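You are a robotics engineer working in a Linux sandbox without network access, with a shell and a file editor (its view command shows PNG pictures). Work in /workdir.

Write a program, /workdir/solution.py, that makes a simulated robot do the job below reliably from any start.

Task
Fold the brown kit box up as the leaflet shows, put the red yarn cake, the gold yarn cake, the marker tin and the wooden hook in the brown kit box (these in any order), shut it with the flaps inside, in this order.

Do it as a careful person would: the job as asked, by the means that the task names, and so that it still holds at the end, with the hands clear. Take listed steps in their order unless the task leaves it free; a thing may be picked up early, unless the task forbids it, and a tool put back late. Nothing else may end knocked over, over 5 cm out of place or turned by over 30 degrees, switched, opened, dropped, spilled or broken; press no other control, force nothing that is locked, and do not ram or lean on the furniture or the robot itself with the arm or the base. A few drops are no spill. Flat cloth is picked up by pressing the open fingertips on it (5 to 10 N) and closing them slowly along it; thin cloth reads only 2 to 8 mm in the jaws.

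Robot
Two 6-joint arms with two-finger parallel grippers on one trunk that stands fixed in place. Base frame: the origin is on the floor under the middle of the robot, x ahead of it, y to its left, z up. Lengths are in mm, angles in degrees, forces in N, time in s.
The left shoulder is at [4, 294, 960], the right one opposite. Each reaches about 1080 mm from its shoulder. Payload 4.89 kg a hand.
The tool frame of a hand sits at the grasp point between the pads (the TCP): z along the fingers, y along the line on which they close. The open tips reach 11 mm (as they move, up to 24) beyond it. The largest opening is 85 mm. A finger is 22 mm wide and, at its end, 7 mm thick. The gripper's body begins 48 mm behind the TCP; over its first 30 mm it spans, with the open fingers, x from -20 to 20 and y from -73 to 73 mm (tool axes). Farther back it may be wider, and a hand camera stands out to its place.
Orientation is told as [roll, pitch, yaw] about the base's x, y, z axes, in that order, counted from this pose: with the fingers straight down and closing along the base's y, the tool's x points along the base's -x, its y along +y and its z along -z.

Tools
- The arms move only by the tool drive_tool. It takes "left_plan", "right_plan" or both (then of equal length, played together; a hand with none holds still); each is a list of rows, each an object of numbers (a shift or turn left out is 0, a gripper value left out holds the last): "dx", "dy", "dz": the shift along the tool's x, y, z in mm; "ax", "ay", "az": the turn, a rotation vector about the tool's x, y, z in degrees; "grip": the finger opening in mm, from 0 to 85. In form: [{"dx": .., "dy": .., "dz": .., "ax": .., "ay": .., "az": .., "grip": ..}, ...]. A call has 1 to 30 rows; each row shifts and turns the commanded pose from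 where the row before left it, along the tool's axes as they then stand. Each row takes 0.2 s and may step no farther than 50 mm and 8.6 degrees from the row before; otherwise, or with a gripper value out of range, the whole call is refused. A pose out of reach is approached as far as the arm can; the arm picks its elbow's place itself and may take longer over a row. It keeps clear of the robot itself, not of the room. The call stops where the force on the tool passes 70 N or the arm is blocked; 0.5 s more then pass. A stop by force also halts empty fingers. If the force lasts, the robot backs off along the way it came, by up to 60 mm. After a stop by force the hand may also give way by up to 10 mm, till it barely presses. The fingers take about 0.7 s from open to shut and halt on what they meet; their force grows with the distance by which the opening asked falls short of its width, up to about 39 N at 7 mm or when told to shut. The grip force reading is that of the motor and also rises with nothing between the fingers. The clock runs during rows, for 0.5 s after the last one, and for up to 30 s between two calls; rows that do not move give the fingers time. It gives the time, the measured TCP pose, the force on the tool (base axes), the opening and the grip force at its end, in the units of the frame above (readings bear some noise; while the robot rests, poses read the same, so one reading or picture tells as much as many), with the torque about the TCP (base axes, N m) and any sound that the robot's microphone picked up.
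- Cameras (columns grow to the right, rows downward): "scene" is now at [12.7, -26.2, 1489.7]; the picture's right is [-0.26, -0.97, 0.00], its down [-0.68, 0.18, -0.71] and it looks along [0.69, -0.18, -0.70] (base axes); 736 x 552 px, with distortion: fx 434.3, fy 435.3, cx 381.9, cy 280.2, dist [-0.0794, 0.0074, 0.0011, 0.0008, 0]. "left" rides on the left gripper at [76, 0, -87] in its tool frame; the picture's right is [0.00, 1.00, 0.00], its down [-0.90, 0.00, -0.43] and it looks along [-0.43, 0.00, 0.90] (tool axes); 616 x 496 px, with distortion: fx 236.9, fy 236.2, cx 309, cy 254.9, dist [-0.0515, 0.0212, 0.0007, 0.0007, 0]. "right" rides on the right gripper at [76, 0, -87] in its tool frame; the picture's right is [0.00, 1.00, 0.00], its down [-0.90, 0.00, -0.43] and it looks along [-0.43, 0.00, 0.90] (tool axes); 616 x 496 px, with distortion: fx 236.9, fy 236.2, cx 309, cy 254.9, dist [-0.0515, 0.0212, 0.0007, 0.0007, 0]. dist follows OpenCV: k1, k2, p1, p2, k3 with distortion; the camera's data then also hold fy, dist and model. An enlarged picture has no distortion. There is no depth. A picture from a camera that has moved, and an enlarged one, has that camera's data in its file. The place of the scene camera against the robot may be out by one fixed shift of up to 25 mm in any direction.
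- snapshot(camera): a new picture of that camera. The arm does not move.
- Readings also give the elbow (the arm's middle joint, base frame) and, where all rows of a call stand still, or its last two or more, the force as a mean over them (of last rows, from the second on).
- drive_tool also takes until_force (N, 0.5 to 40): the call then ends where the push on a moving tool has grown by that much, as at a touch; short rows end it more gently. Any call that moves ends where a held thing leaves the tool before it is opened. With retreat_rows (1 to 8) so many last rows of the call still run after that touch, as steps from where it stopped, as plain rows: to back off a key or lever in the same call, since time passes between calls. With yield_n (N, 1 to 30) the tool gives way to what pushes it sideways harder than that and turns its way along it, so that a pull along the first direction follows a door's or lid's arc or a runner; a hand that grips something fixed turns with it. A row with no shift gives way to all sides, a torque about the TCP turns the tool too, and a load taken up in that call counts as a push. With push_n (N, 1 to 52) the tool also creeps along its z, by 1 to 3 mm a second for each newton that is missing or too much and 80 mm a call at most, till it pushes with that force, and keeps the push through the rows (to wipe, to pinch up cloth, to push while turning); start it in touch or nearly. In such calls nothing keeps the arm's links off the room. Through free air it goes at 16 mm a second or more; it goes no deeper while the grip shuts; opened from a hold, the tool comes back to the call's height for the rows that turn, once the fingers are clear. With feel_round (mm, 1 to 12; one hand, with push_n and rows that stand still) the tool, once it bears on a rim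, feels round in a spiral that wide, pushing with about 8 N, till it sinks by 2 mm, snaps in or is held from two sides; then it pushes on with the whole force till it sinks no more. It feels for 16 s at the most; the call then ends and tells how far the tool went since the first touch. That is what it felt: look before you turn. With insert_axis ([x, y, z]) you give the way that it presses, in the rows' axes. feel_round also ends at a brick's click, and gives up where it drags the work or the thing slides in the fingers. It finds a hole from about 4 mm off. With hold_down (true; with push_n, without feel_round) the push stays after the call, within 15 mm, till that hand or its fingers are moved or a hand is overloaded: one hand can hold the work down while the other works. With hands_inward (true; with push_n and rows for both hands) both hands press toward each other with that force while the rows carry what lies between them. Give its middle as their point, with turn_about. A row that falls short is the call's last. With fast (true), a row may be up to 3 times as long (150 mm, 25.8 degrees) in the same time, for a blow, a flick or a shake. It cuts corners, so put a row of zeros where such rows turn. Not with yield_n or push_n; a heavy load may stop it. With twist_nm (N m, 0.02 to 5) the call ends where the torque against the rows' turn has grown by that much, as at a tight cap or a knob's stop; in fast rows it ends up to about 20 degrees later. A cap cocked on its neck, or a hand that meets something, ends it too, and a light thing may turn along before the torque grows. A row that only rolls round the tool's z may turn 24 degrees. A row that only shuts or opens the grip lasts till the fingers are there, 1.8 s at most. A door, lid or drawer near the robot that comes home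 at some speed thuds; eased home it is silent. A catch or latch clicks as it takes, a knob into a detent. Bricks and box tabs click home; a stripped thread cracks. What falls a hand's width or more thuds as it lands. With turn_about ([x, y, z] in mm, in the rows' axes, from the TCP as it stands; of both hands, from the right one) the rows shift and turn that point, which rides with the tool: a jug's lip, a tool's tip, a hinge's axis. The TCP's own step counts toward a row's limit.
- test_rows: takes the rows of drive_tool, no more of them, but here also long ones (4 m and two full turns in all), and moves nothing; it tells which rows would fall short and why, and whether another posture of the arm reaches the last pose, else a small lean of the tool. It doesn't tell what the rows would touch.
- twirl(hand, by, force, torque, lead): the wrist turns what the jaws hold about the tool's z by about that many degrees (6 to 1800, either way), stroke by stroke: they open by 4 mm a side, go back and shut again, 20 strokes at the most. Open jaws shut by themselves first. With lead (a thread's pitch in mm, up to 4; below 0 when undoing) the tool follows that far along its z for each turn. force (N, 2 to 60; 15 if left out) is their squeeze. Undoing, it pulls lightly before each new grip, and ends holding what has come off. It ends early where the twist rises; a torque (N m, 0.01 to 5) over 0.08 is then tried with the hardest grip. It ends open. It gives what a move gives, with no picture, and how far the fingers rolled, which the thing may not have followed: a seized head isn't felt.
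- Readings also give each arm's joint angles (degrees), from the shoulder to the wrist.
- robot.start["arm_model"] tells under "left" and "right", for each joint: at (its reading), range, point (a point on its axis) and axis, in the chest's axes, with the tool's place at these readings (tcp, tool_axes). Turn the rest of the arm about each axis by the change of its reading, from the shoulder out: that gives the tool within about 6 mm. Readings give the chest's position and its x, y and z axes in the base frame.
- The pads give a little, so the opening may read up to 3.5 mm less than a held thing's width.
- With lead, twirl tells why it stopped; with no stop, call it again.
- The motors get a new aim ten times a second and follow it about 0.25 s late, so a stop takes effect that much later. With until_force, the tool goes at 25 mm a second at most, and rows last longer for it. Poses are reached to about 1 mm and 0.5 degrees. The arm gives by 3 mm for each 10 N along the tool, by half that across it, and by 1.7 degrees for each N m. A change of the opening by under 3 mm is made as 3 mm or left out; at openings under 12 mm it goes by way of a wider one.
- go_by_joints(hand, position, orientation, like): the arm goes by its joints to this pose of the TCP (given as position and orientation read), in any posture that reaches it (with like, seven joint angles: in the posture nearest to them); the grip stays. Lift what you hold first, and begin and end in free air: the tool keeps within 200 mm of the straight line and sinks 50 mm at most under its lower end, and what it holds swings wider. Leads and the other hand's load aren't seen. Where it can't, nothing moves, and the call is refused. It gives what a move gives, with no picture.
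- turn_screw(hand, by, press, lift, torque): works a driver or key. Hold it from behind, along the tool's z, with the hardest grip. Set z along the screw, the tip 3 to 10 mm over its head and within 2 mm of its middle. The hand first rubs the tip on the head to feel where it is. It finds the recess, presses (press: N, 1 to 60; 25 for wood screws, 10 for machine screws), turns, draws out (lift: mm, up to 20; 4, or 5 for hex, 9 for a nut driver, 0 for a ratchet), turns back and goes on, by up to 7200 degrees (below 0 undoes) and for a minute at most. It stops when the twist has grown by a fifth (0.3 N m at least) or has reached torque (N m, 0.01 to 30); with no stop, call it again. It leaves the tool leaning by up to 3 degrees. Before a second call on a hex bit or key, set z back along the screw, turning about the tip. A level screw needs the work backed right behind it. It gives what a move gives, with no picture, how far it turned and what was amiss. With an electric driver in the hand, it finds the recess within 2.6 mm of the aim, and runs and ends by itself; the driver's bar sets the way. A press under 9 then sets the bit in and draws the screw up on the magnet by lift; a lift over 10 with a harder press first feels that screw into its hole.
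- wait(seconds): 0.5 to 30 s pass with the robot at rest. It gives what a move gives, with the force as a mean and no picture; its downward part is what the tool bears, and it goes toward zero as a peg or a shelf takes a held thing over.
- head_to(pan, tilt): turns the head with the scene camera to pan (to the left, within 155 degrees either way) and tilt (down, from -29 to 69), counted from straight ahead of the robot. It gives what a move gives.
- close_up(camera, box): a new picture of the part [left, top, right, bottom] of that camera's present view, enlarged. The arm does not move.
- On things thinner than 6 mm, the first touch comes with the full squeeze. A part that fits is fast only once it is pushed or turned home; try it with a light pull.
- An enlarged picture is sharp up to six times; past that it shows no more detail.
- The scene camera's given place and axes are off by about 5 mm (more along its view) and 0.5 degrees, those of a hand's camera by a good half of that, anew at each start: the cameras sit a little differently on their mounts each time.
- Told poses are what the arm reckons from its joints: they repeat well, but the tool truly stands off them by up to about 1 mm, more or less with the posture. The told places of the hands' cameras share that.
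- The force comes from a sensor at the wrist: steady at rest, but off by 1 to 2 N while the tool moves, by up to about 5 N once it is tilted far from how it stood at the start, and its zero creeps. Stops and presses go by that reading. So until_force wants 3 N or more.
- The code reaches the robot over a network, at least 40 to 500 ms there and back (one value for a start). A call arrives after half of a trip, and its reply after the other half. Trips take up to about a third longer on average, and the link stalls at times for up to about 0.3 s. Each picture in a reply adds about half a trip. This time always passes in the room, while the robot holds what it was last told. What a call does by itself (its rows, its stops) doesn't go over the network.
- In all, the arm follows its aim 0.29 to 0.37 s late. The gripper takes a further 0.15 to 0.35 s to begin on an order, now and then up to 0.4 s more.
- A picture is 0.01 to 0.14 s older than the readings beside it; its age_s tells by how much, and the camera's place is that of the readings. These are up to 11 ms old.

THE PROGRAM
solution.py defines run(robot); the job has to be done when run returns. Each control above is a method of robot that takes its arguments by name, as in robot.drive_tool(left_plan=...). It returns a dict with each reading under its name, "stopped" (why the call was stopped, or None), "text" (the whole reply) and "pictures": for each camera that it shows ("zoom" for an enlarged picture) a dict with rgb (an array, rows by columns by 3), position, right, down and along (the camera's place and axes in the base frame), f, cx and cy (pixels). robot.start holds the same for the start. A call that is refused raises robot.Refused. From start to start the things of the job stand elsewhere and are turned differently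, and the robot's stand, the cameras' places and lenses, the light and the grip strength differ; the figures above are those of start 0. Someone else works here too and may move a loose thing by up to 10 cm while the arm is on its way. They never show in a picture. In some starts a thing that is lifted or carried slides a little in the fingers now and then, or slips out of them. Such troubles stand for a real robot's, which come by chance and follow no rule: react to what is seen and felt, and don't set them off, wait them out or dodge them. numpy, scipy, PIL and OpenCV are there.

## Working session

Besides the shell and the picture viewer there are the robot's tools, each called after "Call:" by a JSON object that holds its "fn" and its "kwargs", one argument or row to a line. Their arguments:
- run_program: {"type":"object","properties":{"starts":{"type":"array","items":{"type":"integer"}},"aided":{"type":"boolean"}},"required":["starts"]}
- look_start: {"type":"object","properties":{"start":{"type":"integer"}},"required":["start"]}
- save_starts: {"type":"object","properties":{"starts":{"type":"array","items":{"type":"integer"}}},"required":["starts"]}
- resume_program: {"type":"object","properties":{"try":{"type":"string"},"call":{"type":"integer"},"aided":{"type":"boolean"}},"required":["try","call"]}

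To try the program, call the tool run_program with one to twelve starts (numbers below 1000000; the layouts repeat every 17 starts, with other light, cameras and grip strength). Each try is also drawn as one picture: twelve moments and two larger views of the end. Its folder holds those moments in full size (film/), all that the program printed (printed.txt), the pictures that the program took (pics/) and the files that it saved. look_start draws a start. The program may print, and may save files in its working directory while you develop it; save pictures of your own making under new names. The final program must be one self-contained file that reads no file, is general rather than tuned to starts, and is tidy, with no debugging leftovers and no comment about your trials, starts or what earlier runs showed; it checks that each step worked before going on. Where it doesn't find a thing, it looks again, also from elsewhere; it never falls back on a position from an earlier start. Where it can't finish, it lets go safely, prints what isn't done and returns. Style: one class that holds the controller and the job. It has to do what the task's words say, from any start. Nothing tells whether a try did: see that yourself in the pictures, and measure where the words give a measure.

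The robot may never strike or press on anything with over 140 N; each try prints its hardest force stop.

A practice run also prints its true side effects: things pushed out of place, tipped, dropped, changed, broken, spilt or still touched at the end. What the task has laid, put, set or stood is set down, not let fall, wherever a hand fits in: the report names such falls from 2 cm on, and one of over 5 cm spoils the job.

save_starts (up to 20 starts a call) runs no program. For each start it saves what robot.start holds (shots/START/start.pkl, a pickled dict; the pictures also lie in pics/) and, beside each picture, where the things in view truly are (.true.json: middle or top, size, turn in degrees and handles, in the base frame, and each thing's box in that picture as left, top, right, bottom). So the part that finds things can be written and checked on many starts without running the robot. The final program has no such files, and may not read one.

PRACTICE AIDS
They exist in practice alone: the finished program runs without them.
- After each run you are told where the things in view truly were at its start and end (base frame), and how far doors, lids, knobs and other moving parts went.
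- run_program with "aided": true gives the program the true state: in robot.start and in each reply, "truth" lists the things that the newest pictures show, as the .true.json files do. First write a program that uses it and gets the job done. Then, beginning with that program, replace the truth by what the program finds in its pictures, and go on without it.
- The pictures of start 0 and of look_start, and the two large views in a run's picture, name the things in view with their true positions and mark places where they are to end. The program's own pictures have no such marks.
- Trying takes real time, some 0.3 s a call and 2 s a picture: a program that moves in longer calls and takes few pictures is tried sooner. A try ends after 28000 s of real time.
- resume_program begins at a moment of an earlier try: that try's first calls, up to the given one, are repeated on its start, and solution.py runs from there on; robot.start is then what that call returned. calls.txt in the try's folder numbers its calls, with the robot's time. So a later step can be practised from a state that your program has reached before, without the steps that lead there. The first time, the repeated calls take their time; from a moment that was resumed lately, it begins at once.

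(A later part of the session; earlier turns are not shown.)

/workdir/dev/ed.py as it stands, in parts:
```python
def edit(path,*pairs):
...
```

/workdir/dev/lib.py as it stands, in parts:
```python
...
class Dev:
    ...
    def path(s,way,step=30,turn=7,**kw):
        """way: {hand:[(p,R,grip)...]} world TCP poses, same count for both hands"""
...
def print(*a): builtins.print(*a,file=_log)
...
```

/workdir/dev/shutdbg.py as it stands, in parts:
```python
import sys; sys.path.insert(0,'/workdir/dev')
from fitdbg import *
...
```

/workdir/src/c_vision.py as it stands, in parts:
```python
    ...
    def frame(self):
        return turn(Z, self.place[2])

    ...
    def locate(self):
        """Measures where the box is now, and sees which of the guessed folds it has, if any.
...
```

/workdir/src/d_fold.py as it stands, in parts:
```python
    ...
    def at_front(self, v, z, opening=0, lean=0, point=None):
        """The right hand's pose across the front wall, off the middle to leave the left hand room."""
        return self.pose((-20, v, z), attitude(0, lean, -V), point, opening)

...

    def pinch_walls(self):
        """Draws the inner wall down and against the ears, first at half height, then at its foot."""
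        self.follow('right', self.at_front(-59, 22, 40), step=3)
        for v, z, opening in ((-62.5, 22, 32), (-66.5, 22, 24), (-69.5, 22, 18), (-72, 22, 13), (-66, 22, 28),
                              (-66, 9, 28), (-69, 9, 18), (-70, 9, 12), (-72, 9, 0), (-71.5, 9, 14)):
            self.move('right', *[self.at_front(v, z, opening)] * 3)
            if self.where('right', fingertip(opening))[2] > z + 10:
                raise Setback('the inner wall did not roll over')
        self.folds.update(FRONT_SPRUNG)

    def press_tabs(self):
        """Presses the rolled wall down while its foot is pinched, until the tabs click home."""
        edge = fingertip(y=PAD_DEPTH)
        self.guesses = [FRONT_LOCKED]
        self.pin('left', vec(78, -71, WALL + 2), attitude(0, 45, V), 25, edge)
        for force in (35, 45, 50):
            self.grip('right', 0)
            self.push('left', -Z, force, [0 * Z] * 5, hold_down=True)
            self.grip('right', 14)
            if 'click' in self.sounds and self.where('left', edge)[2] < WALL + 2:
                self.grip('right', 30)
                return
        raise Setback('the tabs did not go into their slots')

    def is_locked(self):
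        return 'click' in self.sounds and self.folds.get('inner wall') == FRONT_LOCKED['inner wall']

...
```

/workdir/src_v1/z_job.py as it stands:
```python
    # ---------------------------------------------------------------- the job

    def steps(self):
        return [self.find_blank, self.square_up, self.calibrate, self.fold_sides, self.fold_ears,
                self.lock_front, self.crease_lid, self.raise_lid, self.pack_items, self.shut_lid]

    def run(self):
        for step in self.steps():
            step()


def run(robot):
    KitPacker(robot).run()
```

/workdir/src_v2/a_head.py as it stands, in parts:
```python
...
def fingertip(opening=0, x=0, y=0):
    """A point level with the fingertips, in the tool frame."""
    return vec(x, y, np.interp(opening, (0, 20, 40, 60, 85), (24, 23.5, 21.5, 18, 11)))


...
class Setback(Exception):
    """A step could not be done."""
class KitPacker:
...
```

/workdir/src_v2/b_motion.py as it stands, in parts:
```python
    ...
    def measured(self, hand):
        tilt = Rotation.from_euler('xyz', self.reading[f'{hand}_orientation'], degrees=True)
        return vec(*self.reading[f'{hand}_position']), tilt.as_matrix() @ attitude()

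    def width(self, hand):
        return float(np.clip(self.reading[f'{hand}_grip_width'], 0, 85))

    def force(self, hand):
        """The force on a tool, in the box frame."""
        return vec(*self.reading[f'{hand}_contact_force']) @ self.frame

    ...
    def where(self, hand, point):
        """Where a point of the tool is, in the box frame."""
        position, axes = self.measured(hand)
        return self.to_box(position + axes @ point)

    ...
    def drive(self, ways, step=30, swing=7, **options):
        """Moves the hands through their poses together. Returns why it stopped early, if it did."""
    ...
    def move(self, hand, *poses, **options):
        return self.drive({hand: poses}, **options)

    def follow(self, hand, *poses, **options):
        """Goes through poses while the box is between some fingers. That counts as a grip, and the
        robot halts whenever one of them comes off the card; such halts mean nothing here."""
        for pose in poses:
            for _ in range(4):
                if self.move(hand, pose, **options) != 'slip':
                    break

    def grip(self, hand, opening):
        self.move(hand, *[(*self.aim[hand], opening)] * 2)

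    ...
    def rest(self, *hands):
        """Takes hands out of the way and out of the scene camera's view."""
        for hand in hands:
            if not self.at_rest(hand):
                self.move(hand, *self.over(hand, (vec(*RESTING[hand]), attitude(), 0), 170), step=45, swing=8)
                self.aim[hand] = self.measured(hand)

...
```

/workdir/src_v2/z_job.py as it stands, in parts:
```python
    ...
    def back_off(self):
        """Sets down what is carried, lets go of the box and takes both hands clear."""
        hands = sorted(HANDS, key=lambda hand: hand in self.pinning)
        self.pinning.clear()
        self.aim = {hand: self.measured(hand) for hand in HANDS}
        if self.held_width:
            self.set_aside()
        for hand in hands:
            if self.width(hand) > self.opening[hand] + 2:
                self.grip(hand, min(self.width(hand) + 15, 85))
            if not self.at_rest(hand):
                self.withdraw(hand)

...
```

Call:
{"fn": "resume_program", "kwargs": {
  "try": "069_start105",
  "call": 213,
  "aided": true
}}

```text
start 105: the program ran to its end; ended at 431 s after 3 calls; force stops 0; side effects: kit box front is still touched; kit box roll is still touched; kit box inner is still touched; picture: runs/072_start105/film.png
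truly, at the start (base frame, mm): brown kit box middle [831.0, -56.0, 741.0], turned 22.0 degrees; yarn cake middle [694.0, -236.0, 756.0], turned 94.0 degrees; brown kit box inside top [830.0, -55.0, 743.0], turned 22.0 degrees; yarn cake middle [867.0, -400.0, 756.0], turned -169.0 degrees; marker tin middle [892.0, -309.0, 749.0], turned 63.0 degrees; wooden hook middle [786.0, -368.0, 748.0], turned 80.0 degrees; brown kit box left lid wing middle [651.0, 89.0, 741.0], turned to 0.0 degrees (shut 90.0, open 0.0); brown kit box left back ear middle [679.0, -8.0, 741.0], turned to 0.0 degrees (shut 90.0, open 0.0); brown kit box lid flap middle [720.0, 214.0, 741.0], turned to 0.0 degrees (shut 90.0, open 0.0); brown kit box lid middle [755.0, 128.0, 741.0], turned to 0.0 degrees (shut 90.0, open 0.0); crown band middle [686.0, -695.0, 774.0], turned -90.0 degrees; brown kit box back wall middle [792.0, 39.0, 741.0], turned to -0.0 degrees (shut 90.0, open 0.0); brown kit box left side middle [718.0, -102.0, 741.0], turned to 0.0 degrees (shut 90.0, open 0.0); tall spike middle [837.0, -653.0, 780.0], turned 180.0 degrees; brown kit box left front ear middle [757.0, -197.0, 741.0], turned to -0.0 degrees (shut 90.0, open 0.0); brown kit box right lid wing middle [857.0, 174.0, 741.0], turned to 0.0 degrees (shut 90.0, open 0.0)
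truly, at the end (base frame, mm): brown kit box middle [668.0, 109.0, 742.0], turned 0.0 degrees; yarn cake middle [694.0, -236.0, 756.0], turned 94.0 degrees; brown kit box inside top [668.0, 111.0, 743.0], turned 0.0 degrees; marker tin middle [892.0, -309.0, 749.0], turned 63.0 degrees; wooden hook middle [786.0, -368.0, 748.0], turned 80.0 degrees; brown kit box inner wall middle [668.0, 42.0, 770.0], turned to 100.3 degrees (shut 90.0, open 0.0); brown kit box front wall middle [668.0, 32.0, 767.0], turned to 89.3 degrees (shut 90.0, open 0.0); brown kit box wall top middle [668.0, 35.0, 794.0], turned to 72.5 degrees (shut 90.0, open 0.0); brown kit box left front ear middle [600.0, 36.0, 768.0], turned to 89.6 degrees (shut 90.0, open 0.0); brown kit box right side middle [765.0, 109.0, 767.0], turned to 88.8 degrees (shut 90.0, open 0.0); brown kit box left side middle [571.0, 110.0, 767.0], turned to 88.9 degrees (shut 90.0, open 0.0); brown kit box right back ear middle [737.0, 182.0, 768.0], turned to 90.6 degrees (shut 90.0, open 0.0); brown kit box left back ear middle [600.0, 182.0, 768.0], turned to 91.7 degrees (shut 90.0, open 0.0); brown kit box back wall middle [669.0, 211.0, 742.0], turned to 0.1 degrees (shut 90.0, open 0.0); brown kit box right lid wing middle [781.0, 311.0, 742.0], turned to 0.3 degrees (shut 90.0, open 0.0); brown kit box lid middle [670.0, 308.0, 742.0], turned to -0.1 degrees (shut 90.0, open 0.0)
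truly, parts that move: brown kit box left lid wing turns from 90 (shut) to 0 (open) degrees: 0 at the start, 0 to 0.2 on the way, 0.2 at the end; brown kit box left back ear turns from 90 (shut) to 0 (open) degrees: 0 at the start, -14.3 to 163.7 on the way, 91.7 at the end; brown kit box lid flap turns from 90 (shut) to 0 (open) degrees: 0 at the start, 0 to 0.1 on the way, 0.1 at the end; brown kit box lid turns from 90 (shut) to 0 (open) degrees: 0 at the start, -0.2 to 0.1 on the way, -0.1 at the end; brown kit box back wall turns from 90 (shut) to 0 (open) degrees: -0 at the start, -0.1 to 0.3 on the way, 0.1 at the end; brown kit box left side turns from 90 (shut) to 0 (open) degrees: 0 at the start, -0.1 to 141.5 on the way, 88.9 at the end; brown kit box left front ear turns from 90 (shut) to 0 (open) degrees: -0 at the start, -14.4 to 161.9 on the way, 89.6 at the end; brown kit box right lid wing turns from 90 (shut) to 0 (open) degrees: 0 at the start, 0 to 0.5 on the way, 0.3 at the end
{'stopped': None, 't': 430.5, 'left_position': [745.7, 51.9, 813.5], 'left_orientation': [-46.4, -0.4, -0.1], 'left_contact_force': [-0.7, 2.1, 36.6], 'left_mean force': [-0.06, 2.41, 33.6], 'left_still pressing with': 35, 'left_torque': [-0.69, 0.36, -0.04], 'left_grip_width': 0.0, 'left_gripper_force': 15.6, 'right_position': [648.6, 38.7, 773.2], 'right_orientation': [0.3, 0.1, -0.3], 'right_contact_force': [2.5, -0.6, 0.4], 'right_mean force': [2.22, -0.37, 0.41], 'right_torque': [0.11, -0.02, 0.02], 'right_grip_width': 15.2, 'right_gripper_force': 19.5}
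[('inside', None), ('inner wall', 100.1), ('front wall', 89.2), ('wall top', 72.6), ('left front ear', 89.6), ('right front ear', 89.6), ('right side', 88.8), ('left side', 88.9), ('back wall', 0.1)]
```

Call:
{"fn": "resume_program", "kwargs": {
  "try": "069_start105",
  "call": 205,
  "aided": true
}}

```text
start 105: the program ran to its end; ended at 417 s after 3 calls; force stops 0; side effects: kit box is still touched; kit box front is still touched; kit box inner is still touched; picture: runs/073_start105/film.png
truly, at the start (base frame, mm): brown kit box middle [831.0, -56.0, 741.0], turned 22.0 degrees; yarn cake middle [694.0, -236.0, 756.0], turned 94.0 degrees; brown kit box inside top [830.0, -55.0, 743.0], turned 22.0 degrees; yarn cake middle [867.0, -400.0, 756.0], turned -169.0 degrees; marker tin middle [892.0, -309.0, 749.0], turned 63.0 degrees; wooden hook middle [786.0, -368.0, 748.0], turned 80.0 degrees; brown kit box left lid wing middle [651.0, 89.0, 741.0], turned to 0.0 degrees (shut 90.0, open 0.0); brown kit box left back ear middle [679.0, -8.0, 741.0], turned to 0.0 degrees (shut 90.0, open 0.0); brown kit box lid flap middle [720.0, 214.0, 741.0], turned to 0.0 degrees (shut 90.0, open 0.0); brown kit box lid middle [755.0, 128.0, 741.0], turned to 0.0 degrees (shut 90.0, open 0.0); crown band middle [686.0, -695.0, 774.0], turned -90.0 degrees; brown kit box back wall middle [792.0, 39.0, 741.0], turned to -0.0 degrees (shut 90.0, open 0.0); brown kit box left side middle [718.0, -102.0, 741.0], turned to 0.0 degrees (shut 90.0, open 0.0); tall spike middle [837.0, -653.0, 780.0], turned 180.0 degrees; brown kit box left front ear middle [757.0, -197.0, 741.0], turned to -0.0 degrees (shut 90.0, open 0.0); brown kit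 box right lid wing middle [857.0, 174.0, 741.0], turned to 0.0 degrees (shut 90.0, open 0.0)
truly, at the end (base frame, mm): brown kit box middle [668.0, 110.0, 741.0], turned 0.0 degrees; yarn cake middle [694.0, -236.0, 756.0], turned 94.0 degrees; brown kit box inside top [668.0, 112.0, 743.0], turned 0.0 degrees; marker tin middle [892.0, -309.0, 749.0], turned 63.0 degrees; brown kit box inner wall middle [667.0, 43.0, 770.0], turned to 98.6 degrees (shut 90.0, open 0.0); brown kit box front wall middle [667.0, 33.0, 767.0], turned to 89.2 degrees (shut 90.0, open 0.0); brown kit box wall top middle [667.0, 36.0, 794.0], turned to 73.3 degrees (shut 90.0, open 0.0); brown kit box left front ear middle [600.0, 37.0, 767.0], turned to 89.6 degrees (shut 90.0, open 0.0); brown kit box back wall middle [668.0, 213.0, 741.0], turned to 0.3 degrees (shut 90.0, open 0.0); brown kit box left back ear middle [600.0, 183.0, 767.0], turned to 91.7 degrees (shut 90.0, open 0.0); brown kit box right back ear middle [737.0, 183.0, 767.0], turned to 90.7 degrees (shut 90.0, open 0.0); brown kit box left side middle [571.0, 111.0, 767.0], turned to 89.0 degrees (shut 90.0, open 0.0); brown kit box right side middle [765.0, 110.0, 767.0], turned to 89.0 degrees (shut 90.0, open 0.0); brown kit box lid middle [669.0, 310.0, 742.0], turned to -0.3 degrees (shut 90.0, open 0.0); brown kit box left lid wing middle [557.0, 313.0, 742.0], turned to 0.2 degrees (shut 90.0, open 0.0); brown kit box right lid wing middle [780.0, 312.0, 742.0], turned to 0.3 degrees (shut 90.0, open 0.0)
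truly, parts that move: brown kit box left lid wing turns from 90 (shut) to 0 (open) degrees: 0 at the start, 0 to 0.2 on the way, 0.2 at the end; brown kit box left back ear turns from 90 (shut) to 0 (open) degrees: 0 at the start, -14.3 to 163.7 on the way, 91.7 at the end; brown kit box lid flap turns from 90 (shut) to 0 (open) degrees: 0 at the start, 0 to 0.1 on the way, 0.1 at the end; brown kit box lid turns from 90 (shut) to 0 (open) degrees: 0 at the start, -0.3 to 0.1 on the way, -0.3 at the end; brown kit box back wall turns from 90 (shut) to 0 (open) degrees: -0 at the start, -0.1 to 0.3 on the way, 0.3 at the end; brown kit box left side turns from 90 (shut) to 0 (open) degrees: 0 at the start, -0.1 to 141.5 on the way, 89 at the end; brown kit box left front ear turns from 90 (shut) to 0 (open) degrees: -0 at the start, -14.4 to 161.9 on the way, 89.6 at the end; brown kit box right lid wing turns from 90 (shut) to 0 (open) degrees: 0 at the start, 0 to 0.5 on the way, 0.3 at the end
{'stopped': None, 't': 415.8, 'left_position': [667.1, 161.2, 763.3], 'left_orientation': [-40.6, -0.8, -0.3], 'left_contact_force': [1.1, 0.0, 36.2], 'left_mean force': [1.23, -0.17, 36.28], 'left_still pressing with': 35, 'left_torque': [-0.42, 0.25, -0.05], 'left_grip_width': 0.0, 'left_gripper_force': 15.6, 'right_position': [647.9, 40.4, 773.4], 'right_orientation': [0.6, 0.1, -0.3], 'right_contact_force': [0.7, 6.6, 0.4], 'right_mean force': [0.12, 6.76, 0.73], 'right_torque': [0.29, 0.06, 0.01], 'right_grip_width': 16.8, 'right_gripper_force': 15.6}
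[('inside', None), ('inner wall', 96.0), ('front wall', 89.0), ('wall top', 74.8), ('left front ear', 89.5), ('back wall', 0.3), ('right front ear', 89.5), ('left side', 89.1), ('right side', 89.0)]
```

```bash
cd /workdir && ls runs/072_start105/pics runs/073_start105/pics; python3 - <<'EOF'
from PIL import Image
import glob
a=[Image.open(sorted(glob.glob(f'/workdir/runs/{r}_start105/pics/*{k}.png'))[0]).resize((616,496)) for r in ('073','072') for k in ('zoom','left')]
o=Image.new('RGB',(1232,992))
for i,m in enumerate(a): o.paste(m,(616*(i%2),496*(i//2)))
o.save('/tmp/v.png')
EOF
```

```text
runs/072_start105/pics:
253_right.json
253_right.png
254_left.json
254_left.png
255_zoom.json
255_zoom.png

runs/073_start105/pics:
244_right.json
244_right.png
245_left.json
245_left.png
246_zoom.json
246_zoom.png
```

View /tmp/v.png

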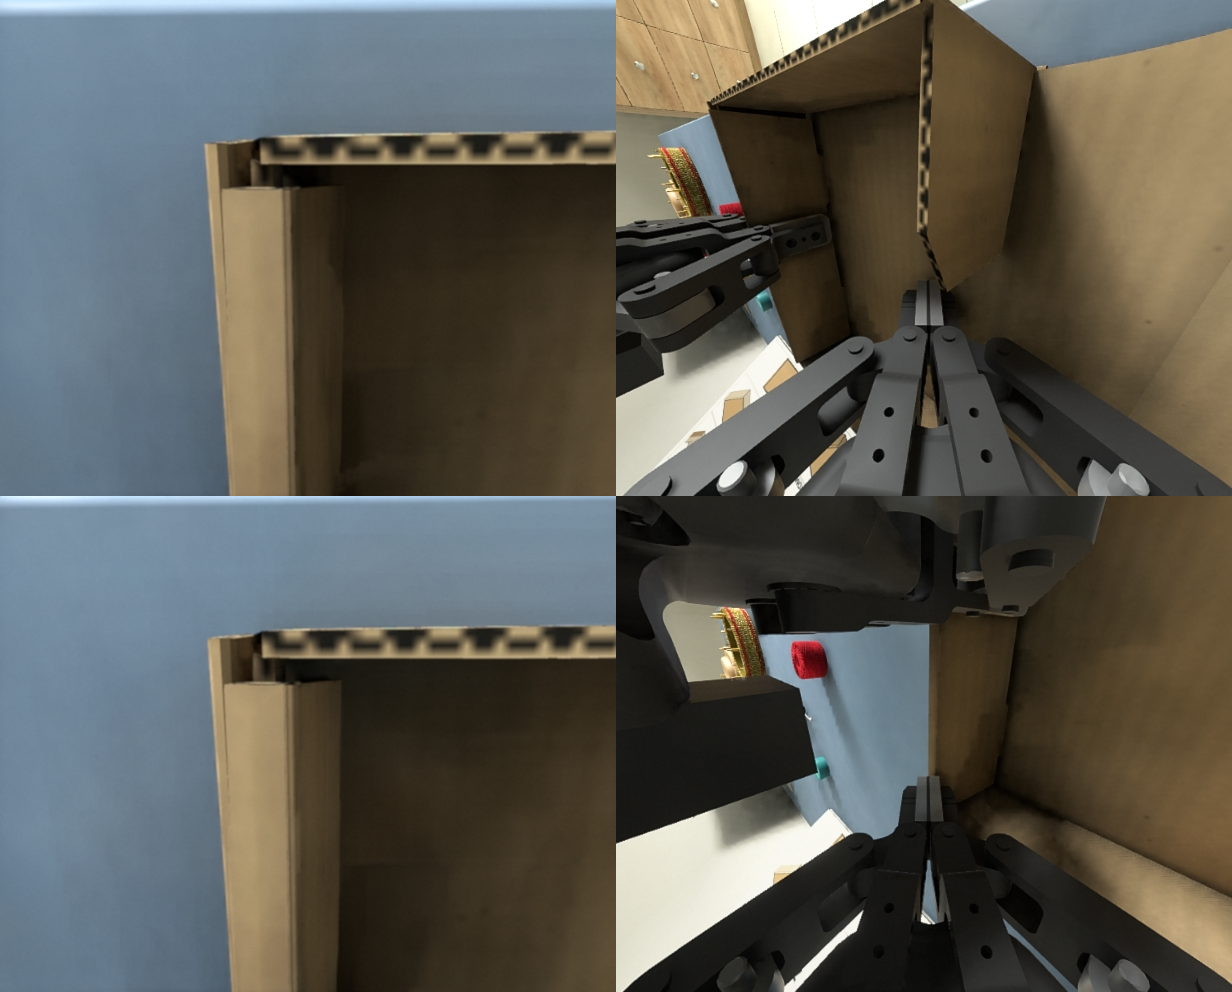

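```bash
cd /workdir && for s in 100 101; do echo; echo $s; awk '{d=$2-p; p=$2; if($4=="drive_tool") printf "%s:%.1f ",$1,d; else printf "[%s:%s] ",$1,substr($4,1,4)}' runs/069_start$s/calls.txt | cut -c1-1250; done; echo; ./brief 060_13 | head -40 | cut -c1-200
```

```text
100
1:3.0 2:2.0 [3:head] [4:wait] [5:snap] [6:clos] [7:clos] 8:4.7 9:1.6 10:1.1 11:2.2 12:4.7 13:1.6 14:1.0 15:2.1 16:5.6 17:1.4 18:3.0 19:4.3 [20:clos] [21:snap] [22:clos] 23:4.0 24:1.6 25:1.0 26:2.1 27:5.2 28:1.6 29:1.1 30:2.3 31:1.8 32:1.0 33:3.2 34:1.0 35:4.2 [36:clos] [37:snap] [38:clos] 39:4.0 40:1.6 41:1.0 42:2.2 43:5.2 44:1.6 45:1.0 46:2.2 47:3.0 48:1.4 49:3.2 50:4.3 [51:clos] [52:clos] [53:clos] 54:3.8 [55:wait] [56:snap] 57:2.6 [58:wait] [59:snap] 60:3.6 [61:wait] [62:snap] 63:3.7 [64:wait] [65:snap] 66:3.6 67:5.4 [68:wait] [69:snap] 70:2.1 [71:wait] [72:snap] 73:3.7 [74:wait] [75:snap] 76:5.5 [77:wait] [78:snap] 79:4.4 [80:clos] 81:6.1 82:1.6 83:1.0 84:1.7 85:2.2 [86:clos] 87:4.9 88:1.6 89:1.0 90:1.2 91:1.8 92:3.0 93:1.9 94:1.6 95:2.1 96:1.8 97:1.0 98:3.2 [99:wait] 100:2.6 [101:wait] 102:3.6 [103:clos] 104:5.2 105:1.6 106:1.0 107:1.8 108:1.2 109:1.8 110:3.1 111:1.8 112:1.6 113:1.2 114:1.6 115:1.0 116:3.2 [117:wait] 118:2.5 [119:wait] 120:4.9 [121:clos] 122:3.5 123:2.6 124:1.0 125:3.7 [126:wait] 127:2.2 128:1.6 129:1.4 130:1.0 131:1.5 132:2.6 133:1.6 134:1.0 135:3.6 [136:wait] 137:2.1 138:1.7 139:1.4 140:1.0 141:1.3 142:4.3 143:4.8 144:4.1 145:2.5 146:1.0 147:1.9 148:2.2 [149:clos] 150:5.5 151:1.6 152:1.0 153:3.6 [154:wait] 

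101
1:3.2 2:2.4 [3:head] [4:wait] [5:snap] [6:clos] [7:clos] 8:4.1 9:1.6 10:1.0 11:2.2 12:5.5 13:1.6 14:1.1 15:2.0 16:5.4 17:1.4 18:3.0 19:4.4 [20:clos] [21:snap] [22:clos] 23:3.7 24:1.6 25:1.0 26:2.1 27:5.4 28:1.6 29:1.0 30:2.1 31:2.6 32:1.4 33:3.0 34:4.4 [35:clos] [36:clos] [37:clos] 38:3.6 [39:wait] [40:snap] 41:2.5 [42:wait] [43:snap] 44:3.7 [45:wait] [46:snap] 47:3.7 [48:wait] [49:snap] 50:3.5 51:5.8 [52:wait] [53:snap] 54:2.1 [55:wait] [56:snap] 57:3.7 [58:wait] [59:snap] 60:5.4 [61:wait] [62:snap] 63:4.7 [64:clos] 65:6.2 66:1.6 67:1.0 68:1.8 69:2.4 [70:clos] 71:4.9 72:1.6 73:1.0 74:1.1 75:1.8 76:3.0 77:1.8 78:1.6 79:2.1 80:1.6 81:1.0 82:3.2 [83:wait] 84:2.6 [85:wait] 86:3.5 [87:clos] 88:5.3 89:1.6 90:1.0 91:1.7 92:1.2 93:1.8 94:3.0 95:1.9 96:1.6 97:1.2 98:1.5 99:1.0 100:3.2 [101:wait] 102:2.6 [103:wait] 104:4.0 [105:clos] 106:4.4 107:1.6 108:1.2 109:4.5 [110:wait] 111:2.2 112:1.6 113:1.4 114:1.0 115:1.4 116:2.6 117:1.6 118:1.0 119:3.6 [120:wait] 121:2.4 122:1.6 123:1.4 124:1.0 125:1.3 126:4.3 127:4.9 128:5.0 129:1.6 130:0.9 131:1.9 132:2.2 [133:clos] 134:5.4 135:2.5 136:1.0 137:3.6 [138:wait] 139:2.2 140:1.6 141:1.4 142:1.0 143:1.4 144:2.6 145:1.8 146:1.2 147:3.6 [148:wait] 149:2.2 150:1.6 151:1.4 152:1.0 153:1.3 154:1.8 155:1.

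runs/048_start13sed: can't read runs/048_start13/log.txt: No such file or directory
```

```bash
cd /workdir && cat > solution.py <<'EOF'
def run(robot):
    r=robot.start
    print({k:v for k,v in r.items() if k not in ('pictures','truth','arm_model','text') and 'elbow' not in k and 'chest' not in k and 'head' not in k})
    robot.snapshot(camera='right'); robot.snapshot(camera='left'); robot.snapshot(camera='scene')
EOF
sed -n '14,45p' runs/060_start13/log.txt | cut -c1-200
```

```text
9 settle<approach L[  2.2 191.5  11.7] F[-0.4  0.5  0.2]
10 settle<approach L[ -0.2 190.1  15.1] F[ 0.2  0.6 -0.4]
11 touch_down<slide_blank L[ -0.2 190.2   2.7] F[-0.3  0.2  0.4] STOP touch
12 approach<touch_down R[  -0.5 -150.1   91.1] F[ 0.7  0.3 -0.4]
13 settle<approach R[  -0.2 -150.2   15.3] F[0.3 1.  0.4]
14 settle<approach R[   0.  -150.2   15.4] F[ 0.7  0.7 -0.2]
15 touch_down<slide_blank R[  -0.4 -150.2    3.6] F[0.7 0.4 0.7] STOP touch
16 slide_blank<square_up L[-48.5  71.7   2.5] F[-1.3  0.7  3.4] R[  99.  -229.     3.2] F[0.2 2.5 3.5] STOP stopped in row 14 (left hand): the force on the tool passed its limit 
SETBACK an arm was stopped (stopped in row 14 (left hand): the force on the tool passed its limit at 70 N (the readings are from after the stop); the commanded pose is now the measured one)
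17 back_off<attempt L[-49.5  70.8  32.3] F[-0.   0.2 -0.5]
18 rest<back_off L[-294.2  453.3  235.5] F[ 0.3 -0.1  0. ]
19 back_off<attempt R[  99.  -230.6   32.1] F[-0.6 -0.  -0.4]
20 rest<back_off R[-344.5 -587.3  235.5] F[0.5 1.3 0. ]
21 picture<close_up close_up
  FIT 0.02 place[691.3  15.4  -4.3] moved[ 5.8 -5.2 -3.3] err[-13.7 120.4 -31.3]
22 picture<locate snapshot
23 picture<close_up close_up
  FIT 0.95 place[724.9 -96.6  27.4] moved[-0.1 -1.6  0.4] err[19.9  8.4  0.4]
24 approach<touch_down L[ -1.1 189.4  90.1] F[-0.3  0.5  0.4]
25 settle<approach L[ -1.8 190.2  14.1] F[ 0.6  0.3 -0.1]
26 settle<approach L[  0.9 189.8  15.4] F[0.  0.3 0.2]
27 touch_down<slide_blank L[  0.5 189.8   2.7] F[ 0.  -0.1  0.6] STOP touch
28 approach<touch_down R[  -0.2 -149.5   91.1] F[0.1 0.8 0.2]
29 settle<approach R[  -0.3 -149.6   14.8] F[ 0.5  0.4 -0.2]
30 settle<approach R[   0.7 -150.2   16.3] F[-0.1  0.9 -0.4]
31 touch_down<slide_blank R[   0.4 -150.1    3.3] F[0.3 0.8 0.7] STOP touch
32 slide_blank<square_up L[ -0.4 189.1   2. ] F[-9.7 -0.7 23.2] R[   0.1 -149.7    3.3] F[2.  0.7 4. ]
33 slide_blank<square_up L[  0.3 189.6  42.3] F[0.3 0.1 0. ] R[  -0.1 -149.7   50.7] F[ 0.2  1.  -0.7]
34 rest<locate L[-290.6  464.2  235.9] F[ 0.2  0.4 -0.1]
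35 rest<locate R[-361.5 -574.7  235.1] F[ 0.2  0.6 -0.5]
36 picture<close_up close_up
  FIT 0.08 place[694.9  10.6  -2.5] moved[ 4.5 -4.9 -2.5] err[ -0.1  17.6 -13.5]
```

Call:
{"fn": "resume_program", "kwargs": {
  "try": "069_start100",
  "call": 30,
  "aided": true
}}

```text
start 100: the program ran to its end; ended at 62 s after 3 calls; force stops 0; side effects: kit box inner is still touched; picture: runs/074_start100/film.png
truly, at the start (base frame, mm): brown kit box middle [705.0, -35.0, 741.0], turned -17.0 degrees; yarn cake middle [649.0, -360.0, 756.0], turned -12.0 degrees; brown kit box inside top [705.0, -33.0, 743.0], turned -17.0 degrees; yarn cake middle [752.0, -289.0, 756.0], turned -77.0 degrees; marker tin middle [1004.0, -301.0, 749.0], turned 157.0 degrees; wooden hook middle [722.0, -495.0, 748.0], turned -149.0 degrees; brown kit box left back ear middle [618.0, 99.0, 741.0], turned to 0.0 degrees (shut 90.0, open 0.0); brown kit box left side middle [588.0, 2.0, 741.0], turned to 0.0 degrees (shut 90.0, open 0.0); brown kit box left lid wing middle [659.0, 192.0, 741.0], turned to 0.0 degrees (shut 90.0, open 0.0); brown kit box back wall middle [735.0, 63.0, 741.0], turned to -0.0 degrees (shut 90.0, open 0.0); brown kit box left front ear middle [557.0, -96.0, 741.0], turned to -0.0 degrees (shut 90.0, open 0.0); brown kit box lid middle [764.0, 156.0, 741.0], turned to 0.0 degrees (shut 90.0, open 0.0); brown kit box front wall middle [674.0, -132.0, 741.0], turned to -0.0 degrees (shut 90.0, open 0.0); brown kit box wall top middle [665.0, -160.0, 741.0], turned to -0.0 degrees (shut 90.0, open 0.0); brown kit box lid flap middle [792.0, 244.0, 741.0], turned to 0.0 degrees (shut 90.0, open 0.0); brown kit box inner wall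 middle [657.0, -187.0, 741.0], turned to -0.0 degrees (shut 90.0, open 0.0)
truly, at the end (base frame, mm): brown kit box middle [678.0, 76.0, 742.0], turned -5.0 degrees; yarn cake middle [649.0, -360.0, 756.0], turned -12.0 degrees; brown kit box inside top [678.0, 78.0, 743.0], turned -5.0 degrees; yarn cake middle [752.0, -289.0, 756.0], turned -77.0 degrees; brown kit box inner wall middle [665.0, -83.0, 741.0], turned to 0.1 degrees (shut 90.0, open 0.0); brown kit box lid middle [694.0, 275.0, 741.0], turned to 0.0 degrees (shut 90.0, open 0.0); brown kit box wall top middle [667.0, -55.0, 742.0], turned to -0.0 degrees (shut 90.0, open 0.0); brown kit box front wall middle [670.0, -26.0, 742.0], turned to -0.1 degrees (shut 90.0, open 0.0); brown kit box back wall middle [686.0, 178.0, 742.0], turned to 0.0 degrees (shut 90.0, open 0.0); brown kit box right lid wing middle [805.0, 269.0, 742.0], turned to 0.5 degrees (shut 90.0, open 0.0); brown kit box lid flap middle [701.0, 367.0, 742.0], turned to 0.7 degrees (shut 90.0, open 0.0); brown kit box right front ear middle [791.0, -36.0, 742.0], turned to 0.0 degrees (shut 90.0, open 0.0); brown kit box right back ear middle [808.0, 168.0, 742.0], turned to 0.1 degrees (shut 90.0, open 0.0); brown kit box left lid wing middle [583.0, 287.0, 742.0], turned to 1.0 degrees (shut 90.0, open 0.0); brown kit box left front ear middle [548.0, -16.0, 742.0], turned to 0.1 degrees (shut 90.0, open 0.0); brown kit box left back ear middle [565.0, 187.0, 742.0], turned to 0.0 degrees (shut 90.0, open 0.0)
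truly, parts that move: brown kit box left back ear turns from 90 (shut) to 0 (open) degrees: 0 at the start, 0 to 0.1 on the way, 0 at the end; brown kit box left side turns from 90 (shut) to 0 (open) degrees: 0 at the start, 0 to 0.2 on the way, 0.2 at the end; brown kit box left lid wing turns from 90 (shut) to 0 (open) degrees: 0 at the start, 0 to 1 on the way, 1 at the end; brown kit box back wall turns from 90 (shut) to 0 (open) degrees: -0 at the start, -0 to -0 on the way, 0 at the end; brown kit box left front ear turns from 90 (shut) to 0 (open) degrees: -0 at the start, -0 to 0.1 on the way, 0.1 at the end; brown kit box lid turns from 90 (shut) to 0 (open) degrees: 0 at the start, 0 to 0.1 on the way, 0 at the end; brown kit box front wall turns from 90 (shut) to 0 (open) degrees: -0 at the start, -0.1 to -0 on the way, -0.1 at the end; brown kit box wall top turns from 90 (shut) to 0 (open) degrees: -0 at the start, -0 to 0.1 on the way, -0 at the end
{'stopped': "stopped in row 7 (right hand): the force on the tool changed by as much as was asked; the commanded pose now lies on the row's line, as far along as the tool got", 't': 61.5, 'left_position': [707.6, 247.0, 766.8], 'left_orientation': [0.0, 0.3, -4.9], 'left_contact_force': [0.0, 0.0, 0.3], 'left_torque': [0.01, 0.0, 0.02], 'left_grip_width': 0.0, 'left_gripper_force': 29.9, 'left_joint angles': [3.4, 40.7, 0.0, 93.5, 133.8, 90.0, -1.5], 'right_position': [680.1, -91.8, 766.7], 'right_orientation': [0.0, 0.0, -4.9], 'right_contact_force': [0.2, 0.0, 0.7], 'right_torque': [0.01, -0.01, 0.0], 'right_grip_width': 0.0, 'right_gripper_force': 26.7, 'right_joint angles': [16.9, 43.7, 0.0, 87.5, 131.2, 90.0, 21.8], "right joints allow a turn about the tool's z of": [150.0, -190.0], 'stopped in row 7 (right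 hand)': "the force on the tool changed by as much as was asked; the commanded pose now lies on the row's line, as far along as the tool got"}
```

Call:
{"fn": "resume_program", "kwargs": {
  "try": "069_start100",
  "call": 31,
  "aided": true
}}

```text
start 100: the program ran to its end; ended at 64 s after 3 calls; force stops 1, the hardest at 70 N; side effects: kit box inner is still touched; kit box lid is still touched; picture: runs/075_start100/film.png
truly, at the start (base frame, mm): brown kit box middle [705.0, -35.0, 741.0], turned -17.0 degrees; yarn cake middle [649.0, -360.0, 756.0], turned -12.0 degrees; brown kit box inside top [705.0, -33.0, 743.0], turned -17.0 degrees; yarn cake middle [752.0, -289.0, 756.0], turned -77.0 degrees; marker tin middle [1004.0, -301.0, 749.0], turned 157.0 degrees; wooden hook middle [722.0, -495.0, 748.0], turned -149.0 degrees; brown kit box left back ear middle [618.0, 99.0, 741.0], turned to 0.0 degrees (shut 90.0, open 0.0); brown kit box left side middle [588.0, 2.0, 741.0], turned to 0.0 degrees (shut 90.0, open 0.0); brown kit box left lid wing middle [659.0, 192.0, 741.0], turned to 0.0 degrees (shut 90.0, open 0.0); brown kit box back wall middle [735.0, 63.0, 741.0], turned to -0.0 degrees (shut 90.0, open 0.0); brown kit box left front ear middle [557.0, -96.0, 741.0], turned to -0.0 degrees (shut 90.0, open 0.0); brown kit box lid middle [764.0, 156.0, 741.0], turned to 0.0 degrees (shut 90.0, open 0.0); brown kit box front wall middle [674.0, -132.0, 741.0], turned to -0.0 degrees (shut 90.0, open 0.0); brown kit box wall top middle [665.0, -160.0, 741.0], turned to -0.0 degrees (shut 90.0, open 0.0); brown kit box lid flap middle [792.0, 244.0, 741.0], turned to 0.0 degrees (shut 90.0, open 0.0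); brown kit box inner wall middle [657.0, -187.0, 741.0], turned to -0.0 degrees (shut 90.0, open 0.0)
truly, at the end (base frame, mm): brown kit box middle [678.0, 79.0, 741.0], turned -4.0 degrees; yarn cake middle [649.0, -360.0, 756.0], turned -12.0 degrees; brown kit box inside top [679.0, 81.0, 743.0], turned -4.0 degrees; yarn cake middle [752.0, -289.0, 756.0], turned -77.0 degrees; brown kit box inner wall middle [666.0, -80.0, 741.0], turned to 0.0 degrees (shut 90.0, open 0.0); brown kit box lid middle [694.0, 278.0, 741.0], turned to 0.0 degrees (shut 90.0, open 0.0); brown kit box wall top middle [668.0, -52.0, 741.0], turned to -0.0 degrees (shut 90.0, open 0.0); brown kit box front wall middle [671.0, -23.0, 742.0], turned to 0.0 degrees (shut 90.0, open 0.0); brown kit box back wall middle [686.0, 181.0, 741.0], turned to -0.0 degrees (shut 90.0, open 0.0); brown kit box right lid wing middle [805.0, 272.0, 742.0], turned to 0.6 degrees (shut 90.0, open 0.0); brown kit box lid flap middle [701.0, 370.0, 742.0], turned to 0.8 degrees (shut 90.0, open 0.0); brown kit box right front ear middle [792.0, -33.0, 742.0], turned to 0.0 degrees (shut 90.0, open 0.0); brown kit box right back ear middle [808.0, 171.0, 742.0], turned to 0.2 degrees (shut 90.0, open 0.0); brown kit box left lid wing middle [583.0, 289.0, 742.0], turned to 1.1 degrees (shut 90.0, open 0.0); brown kit box left front ear middle [549.0, -14.0, 742.0], turned to 0.1 degrees (shut 90.0, open 0.0); brown kit box left back ear middle [565.0, 190.0, 742.0], turned to 0.0 degrees (shut 90.0, open 0.0)
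truly, parts that move: brown kit box left back ear turns from 90 (shut) to 0 (open) degrees: 0 at the start, 0 to 0 on the way, 0 at the end; brown kit box left side turns from 90 (shut) to 0 (open) degrees: 0 at the start, 0 to 0 on the way, 0 at the end; brown kit box left lid wing turns from 90 (shut) to 0 (open) degrees: 0 at the start, 0 to 1.1 on the way, 1.1 at the end; brown kit box back wall turns from 90 (shut) to 0 (open) degrees: -0 at the start, -0 to -0 on the way, -0 at the end; brown kit box left front ear turns from 90 (shut) to 0 (open) degrees: -0 at the start, -0 to 0.1 on the way, 0.1 at the end; brown kit box lid turns from 90 (shut) to 0 (open) degrees: 0 at the start, 0 to 0 on the way, 0 at the end; brown kit box front wall turns from 90 (shut) to 0 (open) degrees: -0 at the start, -0.1 to -0 on the way, 0 at the end; brown kit box wall top turns from 90 (shut) to 0 (open) degrees: -0 at the start, -0 to -0 on the way, -0 at the end
{'stopped': 'stopped in row 6 (left hand): the force on the tool passed its limit at 70 N (the readings are from after the stop); the commanded pose is now the measured one', 't': 63.3, 'left_position': [707.4, 252.0, 766.7], 'left_orientation': [-0.2, -0.1, -4.2], 'left_contact_force': [-0.4, -0.1, 3.1], 'left_torque': [0.03, -0.01, 0.01], 'left_grip_width': 0.0, 'left_gripper_force': 27.5, 'left_joint angles': [2.9, 40.4, 0.0, 94.1, 134.7, 89.8, -1.3], 'right_position': [681.2, -84.8, 766.7], 'right_orientation': [-0.1, -0.1, -4.0], 'right_contact_force': [0.4, 0.7, 1.6], 'right_torque': [0.06, 0.02, 0.0], 'right_grip_width': 0.0, 'right_gripper_force': 26.7, 'right_joint angles': [17.4, 44.2, 0.0, 86.6, 130.8, 90.1, 21.5], "left joints allow a turn about the tool's z of": [170.0, -170.0], "right joints allow a turn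 about the tool's z of": [150.0, -190.0], 'stops so far': '1, the hardest at 70 N', 'stopped in row 6 (left hand)': 'the force on the tool passed its limit at 70 N (the readings are from after the stop); the commanded pose is now the measured one'}
```

```bash
cd /workdir && ./mk final && cat >> solution.py <<'EOF'

def run(robot):
    s=KitPacker(robot); rng=np.random.default_rng(1)
    s.opening={h:0 for h in HANDS}
    p0={h:s.aim[h][0].copy() for h in HANDS}; A={h:s.aim[h][1] for h in HANDS}
    out=open('log.txt','w',buffering=1)
    for depth in (10,6,10,6):
        n=0; F=[]
        for k in range(16):
            d=vec(rng.uniform(-15,5),rng.uniform(15,40),0)
            for a,b in ((0*d,d),(d,0*d)):
                ways={h:[(p0[h]+a+(b-a)*t-Z*(depth if h=='left' else 2.5),A[h],0) for t in (0,0,0,.2,.4,.6,.8,1,1)] for h in HANDS}
                try:
                    s.drive(ways,step=12,swing=2); F.append(np.linalg.norm(s.force('left')))
                except Setback as e:
                    n+=1; print(depth,k,(b-a).round(),str(e)[18:60],file=out)
                s.drive({h:[(p0[h]+b+3*Z,A[h],0)] for h in HANDS})
        print(depth,'stops',n,np.round(F),file=out)
EOF
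```

```text
(no output)
```

Call:
{"fn": "resume_program", "kwargs": {
  "try": "069_start100",
  "call": 30,
  "aided": false
}}

```text
start 100: the program ran to its end; ended at 542 s after 256 calls; force stops 1, the hardest at 70 N; side effects: none; picture: runs/076_start100/film.png
truly, at the start (base frame, mm): brown kit box middle [705.0, -35.0, 741.0], turned -17.0 degrees; yarn cake middle [649.0, -360.0, 756.0], turned -12.0 degrees; brown kit box inside top [705.0, -33.0, 743.0], turned -17.0 degrees; yarn cake middle [752.0, -289.0, 756.0], turned -77.0 degrees; marker tin middle [1004.0, -301.0, 749.0], turned 157.0 degrees; wooden hook middle [722.0, -495.0, 748.0], turned -149.0 degrees; brown kit box left back ear middle [618.0, 99.0, 741.0], turned to 0.0 degrees (shut 90.0, open 0.0); brown kit box left side middle [588.0, 2.0, 741.0], turned to 0.0 degrees (shut 90.0, open 0.0); brown kit box left lid wing middle [659.0, 192.0, 741.0], turned to 0.0 degrees (shut 90.0, open 0.0); brown kit box back wall middle [735.0, 63.0, 741.0], turned to -0.0 degrees (shut 90.0, open 0.0); brown kit box left front ear middle [557.0, -96.0, 741.0], turned to -0.0 degrees (shut 90.0, open 0.0); brown kit box lid middle [764.0, 156.0, 741.0], turned to 0.0 degrees (shut 90.0, open 0.0); brown kit box front wall middle [674.0, -132.0, 741.0], turned to -0.0 degrees (shut 90.0, open 0.0); brown kit box wall top middle [665.0, -160.0, 741.0], turned to -0.0 degrees (shut 90.0, open 0.0); brown kit box lid flap middle [792.0, 244.0, 741.0], turned to 0.0 degrees (shut 90.0, open 0.0); brown kit box inner wall middle [657.0, -187.0, 741.0], turned to -0.0 degrees (shut 90.0, open 0.0)
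truly, at the end (base frame, mm): brown kit box middle [812.0, 93.0, 742.0], turned -7.0 degrees; yarn cake middle [649.0, -360.0, 756.0], turned -12.0 degrees; brown kit box inside top [812.0, 95.0, 743.0], turned -7.0 degrees; yarn cake middle [752.0, -289.0, 756.0], turned -77.0 degrees; brown kit box left back ear middle [704.0, 210.0, 742.0], turned to -0.0 degrees (shut 90.0, open 0.0); brown kit box left lid wing middle [728.0, 308.0, 742.0], turned to -0.0 degrees (shut 90.0, open 0.0); brown kit box left front ear middle [678.0, 7.0, 742.0], turned to 0.1 degrees (shut 90.0, open 0.0); brown kit box inner wall middle [792.0, -65.0, 742.0], turned to -0.0 degrees (shut 90.0, open 0.0); brown kit box wall top middle [795.0, -37.0, 742.0], turned to -0.0 degrees (shut 90.0, open 0.0); brown kit box back wall middle [825.0, 195.0, 742.0], turned to 0.0 degrees (shut 90.0, open 0.0); brown kit box left side middle [691.0, 109.0, 742.0], turned to -0.0 degrees (shut 90.0, open 0.0); brown kit box lid middle [838.0, 291.0, 742.0], turned to -0.0 degrees (shut 90.0, open 0.0); brown kit box front wall middle [799.0, -8.0, 742.0], turned to 0.0 degrees (shut 90.0, open 0.0); brown kit box lid flap middle [850.0, 382.0, 742.0], turned to 0.8 degrees (shut 90.0, open 0.0); brown kit box right lid wing middle [949.0, 280.0, 742.0], turned to 0.6 degrees (shut 90.0, open 0.0); brown kit box right front ear middle [920.0, -24.0, 742.0], turned to 0.1 degrees (shut 90.0, open 0.0)
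truly, parts that move: brown kit box left back ear turns from 90 (shut) to 0 (open) degrees: 0 at the start, -0.2 to 0.3 on the way, -0 at the end; brown kit box left side turns from 90 (shut) to 0 (open) degrees: 0 at the start, -0.3 to 0.2 on the way, -0 at the end; brown kit box left lid wing turns from 90 (shut) to 0 (open) degrees: 0 at the start, -0.4 to 1.5 on the way, -0 at the end; brown kit box back wall turns from 90 (shut) to 0 (open) degrees: -0 at the start, -0.1 to -0 on the way, 0 at the end; brown kit box left front ear turns from 90 (shut) to 0 (open) degrees: -0 at the start, -0 to 0.1 on the way, 0.1 at the end; brown kit box lid turns from 90 (shut) to 0 (open) degrees: 0 at the start, -0.5 to 0.4 on the way, -0 at the end; brown kit box front wall turns from 90 (shut) to 0 (open) degrees: -0 at the start, -0.1 to 0.1 on the way, 0 at the end; brown kit box wall top turns from 90 (shut) to 0 (open) degrees: -0 at the start, -0.1 to -0 on the way, -0 at the end
```

```bash
cd /workdir && cat runs/076_start100/log.txt
```

```text
10 5 [ 0. 28.  0.]  (stopped in row 9 (left hand): the force 
10 stops 1 [22. 22. 21. 23. 22. 22. 21. 22. 21. 22. 22. 22. 23. 22. 23. 22. 24. 22.
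 22. 22. 22. 22. 23. 22. 22. 22. 23. 21. 23. 22. 23.]
6 stops 0 [13. 13. 13. 14. 13. 14. 13. 14. 13. 13. 14. 13. 14. 12. 13. 14. 13. 14.
 14. 13. 13. 13. 13. 14. 14. 13. 14. 13. 12. 14. 13. 14.]
10 stops 0 [23. 22. 22. 23. 23. 22. 21. 23. 23. 22. 20. 20. 20. 20. 21. 19. 20. 20.
 21. 20. 21. 20. 20. 19. 19. 19. 17. 18. 16. 18. 16. 18.]
6 stops 0 [ 7.  9.  7.  8.  8. 10. 11.  9. 12. 10. 10. 10. 11.  9.  9. 12. 10. 11.
 11. 11. 10. 10. 10. 10. 10. 10. 11. 10. 10. 10.  9. 12.]
```

```bash
cd /workdir && cat > /tmp/e.py <<'EOF'
import sys; sys.path.insert(0,'/workdir/dev')
from ed import edit
edit('src/d_fold.py',
 (("    def pinch_walls(self):","    def press_tabs(self):"),
'''    def pinch_walls(self):
        """Draws the inner wall down and against the ears, first at half height, then at its foot.
        The tabs scrape over the floor on the way; if the grip is too weak for that, the arm pulls too."""
        def pinch(v, z, opening):
            self.move('right', *[self.at_front(v, z, opening)] * 3)
            if self.where('right', fingertip(opening))[2] > z + 10:
                raise Setback('the inner wall did not roll over')
            return self.width('right')

        self.follow('right', self.at_front(-59, 22, 40), step=3)
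        for stage in ((-62.5, 22, 32), (-66.5, 22, 24), (-69.5, 22, 18), (-72, 22, 13), (-66, 22, 28),
                      (-66, 9, 28), (-69, 9, 18), (-70, 9, 12)):
            pinch(*stage)
        self.folds.update(FRONT_SPRUNG)
        self.guesses = [FRONT_LOCKED]
        if not any(pinch(v, 9, 0) < 11 for v in (-72, -74, -76, -78, -80)):
            raise Setback('the inner wall did not come up to the ears')
        pinch(-71.5, 9, 14)

'''),
 ("""        edge = fingertip(y=PAD_DEPTH)
        self.guesses = [FRONT_LOCKED]
""","""        edge = fingertip(y=PAD_DEPTH)
"""))
edit('src/z_job.py',
 ("""            if self.width(hand) > self.opening[hand] + 2:
                self.grip(hand, min(self.width(hand) + 15, 85))
""","""            width = self.width(hand)
            if 2 < width < 30 or width > self.opening[hand] + 2:
                self.grip(hand, min(width + 20, 85))
"""))
EOF
python3 /tmp/e.py
cat > dev/x7.py <<'EOF'
_steps=Dev.steps
def _mid(s):
    s.place=vec(668.4,109.6,0); s.pinning={'left'}
    s.folds.update({f'{a} {b} ear':90 for a in SIDES for b in('front','back')}); s.folds.update(FRONT_RAISED)
    p,a=s.measured('left'); s.aim['left']=(p-GIVE*s.frame@s.force('left'),a); s.opening['left']=0
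    s.aim['right']=s.at_front(-70,9,12)[:2]; s.opening['right']=12
    mv=s.move; fo=s.follow; skip=[8]
    def m(*a,**k):
        if skip[0]: skip[0]-=1; return None
        return mv(*a,**k)
    s.move=m; s.follow=lambda *a,**k:None; s.sounds=''
    try: s.pinch_walls()
    finally: s.move=mv; s.follow=fo
    if FAIL: raise Setback('injected')
    s.press_tabs(); s.rest(*HANDS); s.locate(); log('LOCKED',s.is_locked())
def steps(s):
    first=[True]
    def lock_front():
        if first.pop() if first else False: return _mid(s)
        s.lock_front()
    return {'x':lock_front}
Dev.steps=steps
FAIL=False
EOF
./mk 71_105 lock_front --extra x7.py
```

```text
071_start105 call 168
```

Call:
{"fn": "resume_program", "kwargs": {
  "try": "069_start105",
  "call": 204,
  "aided": true
}}

```text
start 105: the program ran to its end; ended at 445 s after 16 calls; force stops 0; side effects: none; picture: runs/077_start105/film.png
truly, at the start (base frame, mm): brown kit box middle [831.0, -56.0, 741.0], turned 22.0 degrees; yarn cake middle [694.0, -236.0, 756.0], turned 94.0 degrees; brown kit box inside top [830.0, -55.0, 743.0], turned 22.0 degrees; yarn cake middle [867.0, -400.0, 756.0], turned -169.0 degrees; marker tin middle [892.0, -309.0, 749.0], turned 63.0 degrees; wooden hook middle [786.0, -368.0, 748.0], turned 80.0 degrees; brown kit box left lid wing middle [651.0, 89.0, 741.0], turned to 0.0 degrees (shut 90.0, open 0.0); brown kit box left back ear middle [679.0, -8.0, 741.0], turned to 0.0 degrees (shut 90.0, open 0.0); brown kit box lid flap middle [720.0, 214.0, 741.0], turned to 0.0 degrees (shut 90.0, open 0.0); brown kit box lid middle [755.0, 128.0, 741.0], turned to 0.0 degrees (shut 90.0, open 0.0); crown band middle [686.0, -695.0,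 774.0], turned -90.0 degrees; brown kit box back wall middle [792.0, 39.0, 741.0], turned to -0.0 degrees (shut 90.0, open 0.0); brown kit box left side middle [718.0, -102.0, 741.0], turned to 0.0 degrees (shut 90.0, open 0.0); tall spike middle [837.0, -653.0, 780.0], turned 180.0 degrees; brown kit box left front ear middle [757.0, -197.0, 741.0], turned to -0.0 degrees (shut 90.0, open 0.0); brown kit box right lid wing middle [857.0, 174.0, 741.0], turned to 0.0 degrees (shut 90.0, open 0.0)
truly, at the end (base frame, mm): brown kit box middle [668.0, 112.0, 742.0], turned -1.0 degrees; yarn cake middle [694.0, -236.0, 756.0], turned 94.0 degrees; brown kit box inside top [668.0, 113.0, 743.0], turned -1.0 degrees; yarn cake middle [867.0, -400.0, 756.0], turned -169.0 degrees; marker tin middle [892.0, -309.0, 749.0], turned 63.0 degrees; wooden hook middle [786.0, -368.0, 748.0], turned 80.0 degrees; brown kit box left lid wing middle [559.0, 315.0, 742.0], turned to 0.2 degrees (shut 90.0, open 0.0); brown kit box lid flap middle [672.0, 403.0, 742.0], turned to 0.1 degrees (shut 90.0, open 0.0); brown kit box lid middle [671.0, 311.0, 742.0], turned to -0.0 degrees (shut 90.0, open 0.0); brown kit box left back ear middle [601.0, 185.0, 767.0], turned to 91.7 degrees (shut 90.0, open 0.0); crown band middle [686.0, -695.0, 774.0], turned -90.0 degrees
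truly, parts that move: brown kit box left lid wing turns from 90 (shut) to 0 (open) degrees: 0 at the start, 0 to 0.2 on the way, 0.2 at the end; brown kit box left back ear turns from 90 (shut) to 0 (open) degrees: 0 at the start, -14.3 to 163.7 on the way, 91.7 at the end; brown kit box lid flap turns from 90 (shut) to 0 (open) degrees: 0 at the start, 0 to 0.1 on the way, 0.1 at the end; brown kit box lid turns from 90 (shut) to 0 (open) degrees: 0 at the start, -0.2 to 0.1 on the way, -0 at the end; brown kit box back wall turns from 90 (shut) to 0 (open) degrees: -0 at the start, -0.1 to 0.3 on the way, 0 at the end; brown kit box left side turns from 90 (shut) to 0 (open) degrees: 0 at the start, -0.1 to 141.5 on the way, 89.7 at the end; brown kit box left front ear turns from 90 (shut) to 0 (open) degrees: -0 at the start, -14.4 to 161.9 on the way, 89.6 at the end; brown kit box right lid wing turns from 90 (shut) to 0 (open) degrees: 0 at the start, 0 to 0.5 on the way, 0.4 at the end
The box is folded, packed and shut.
```

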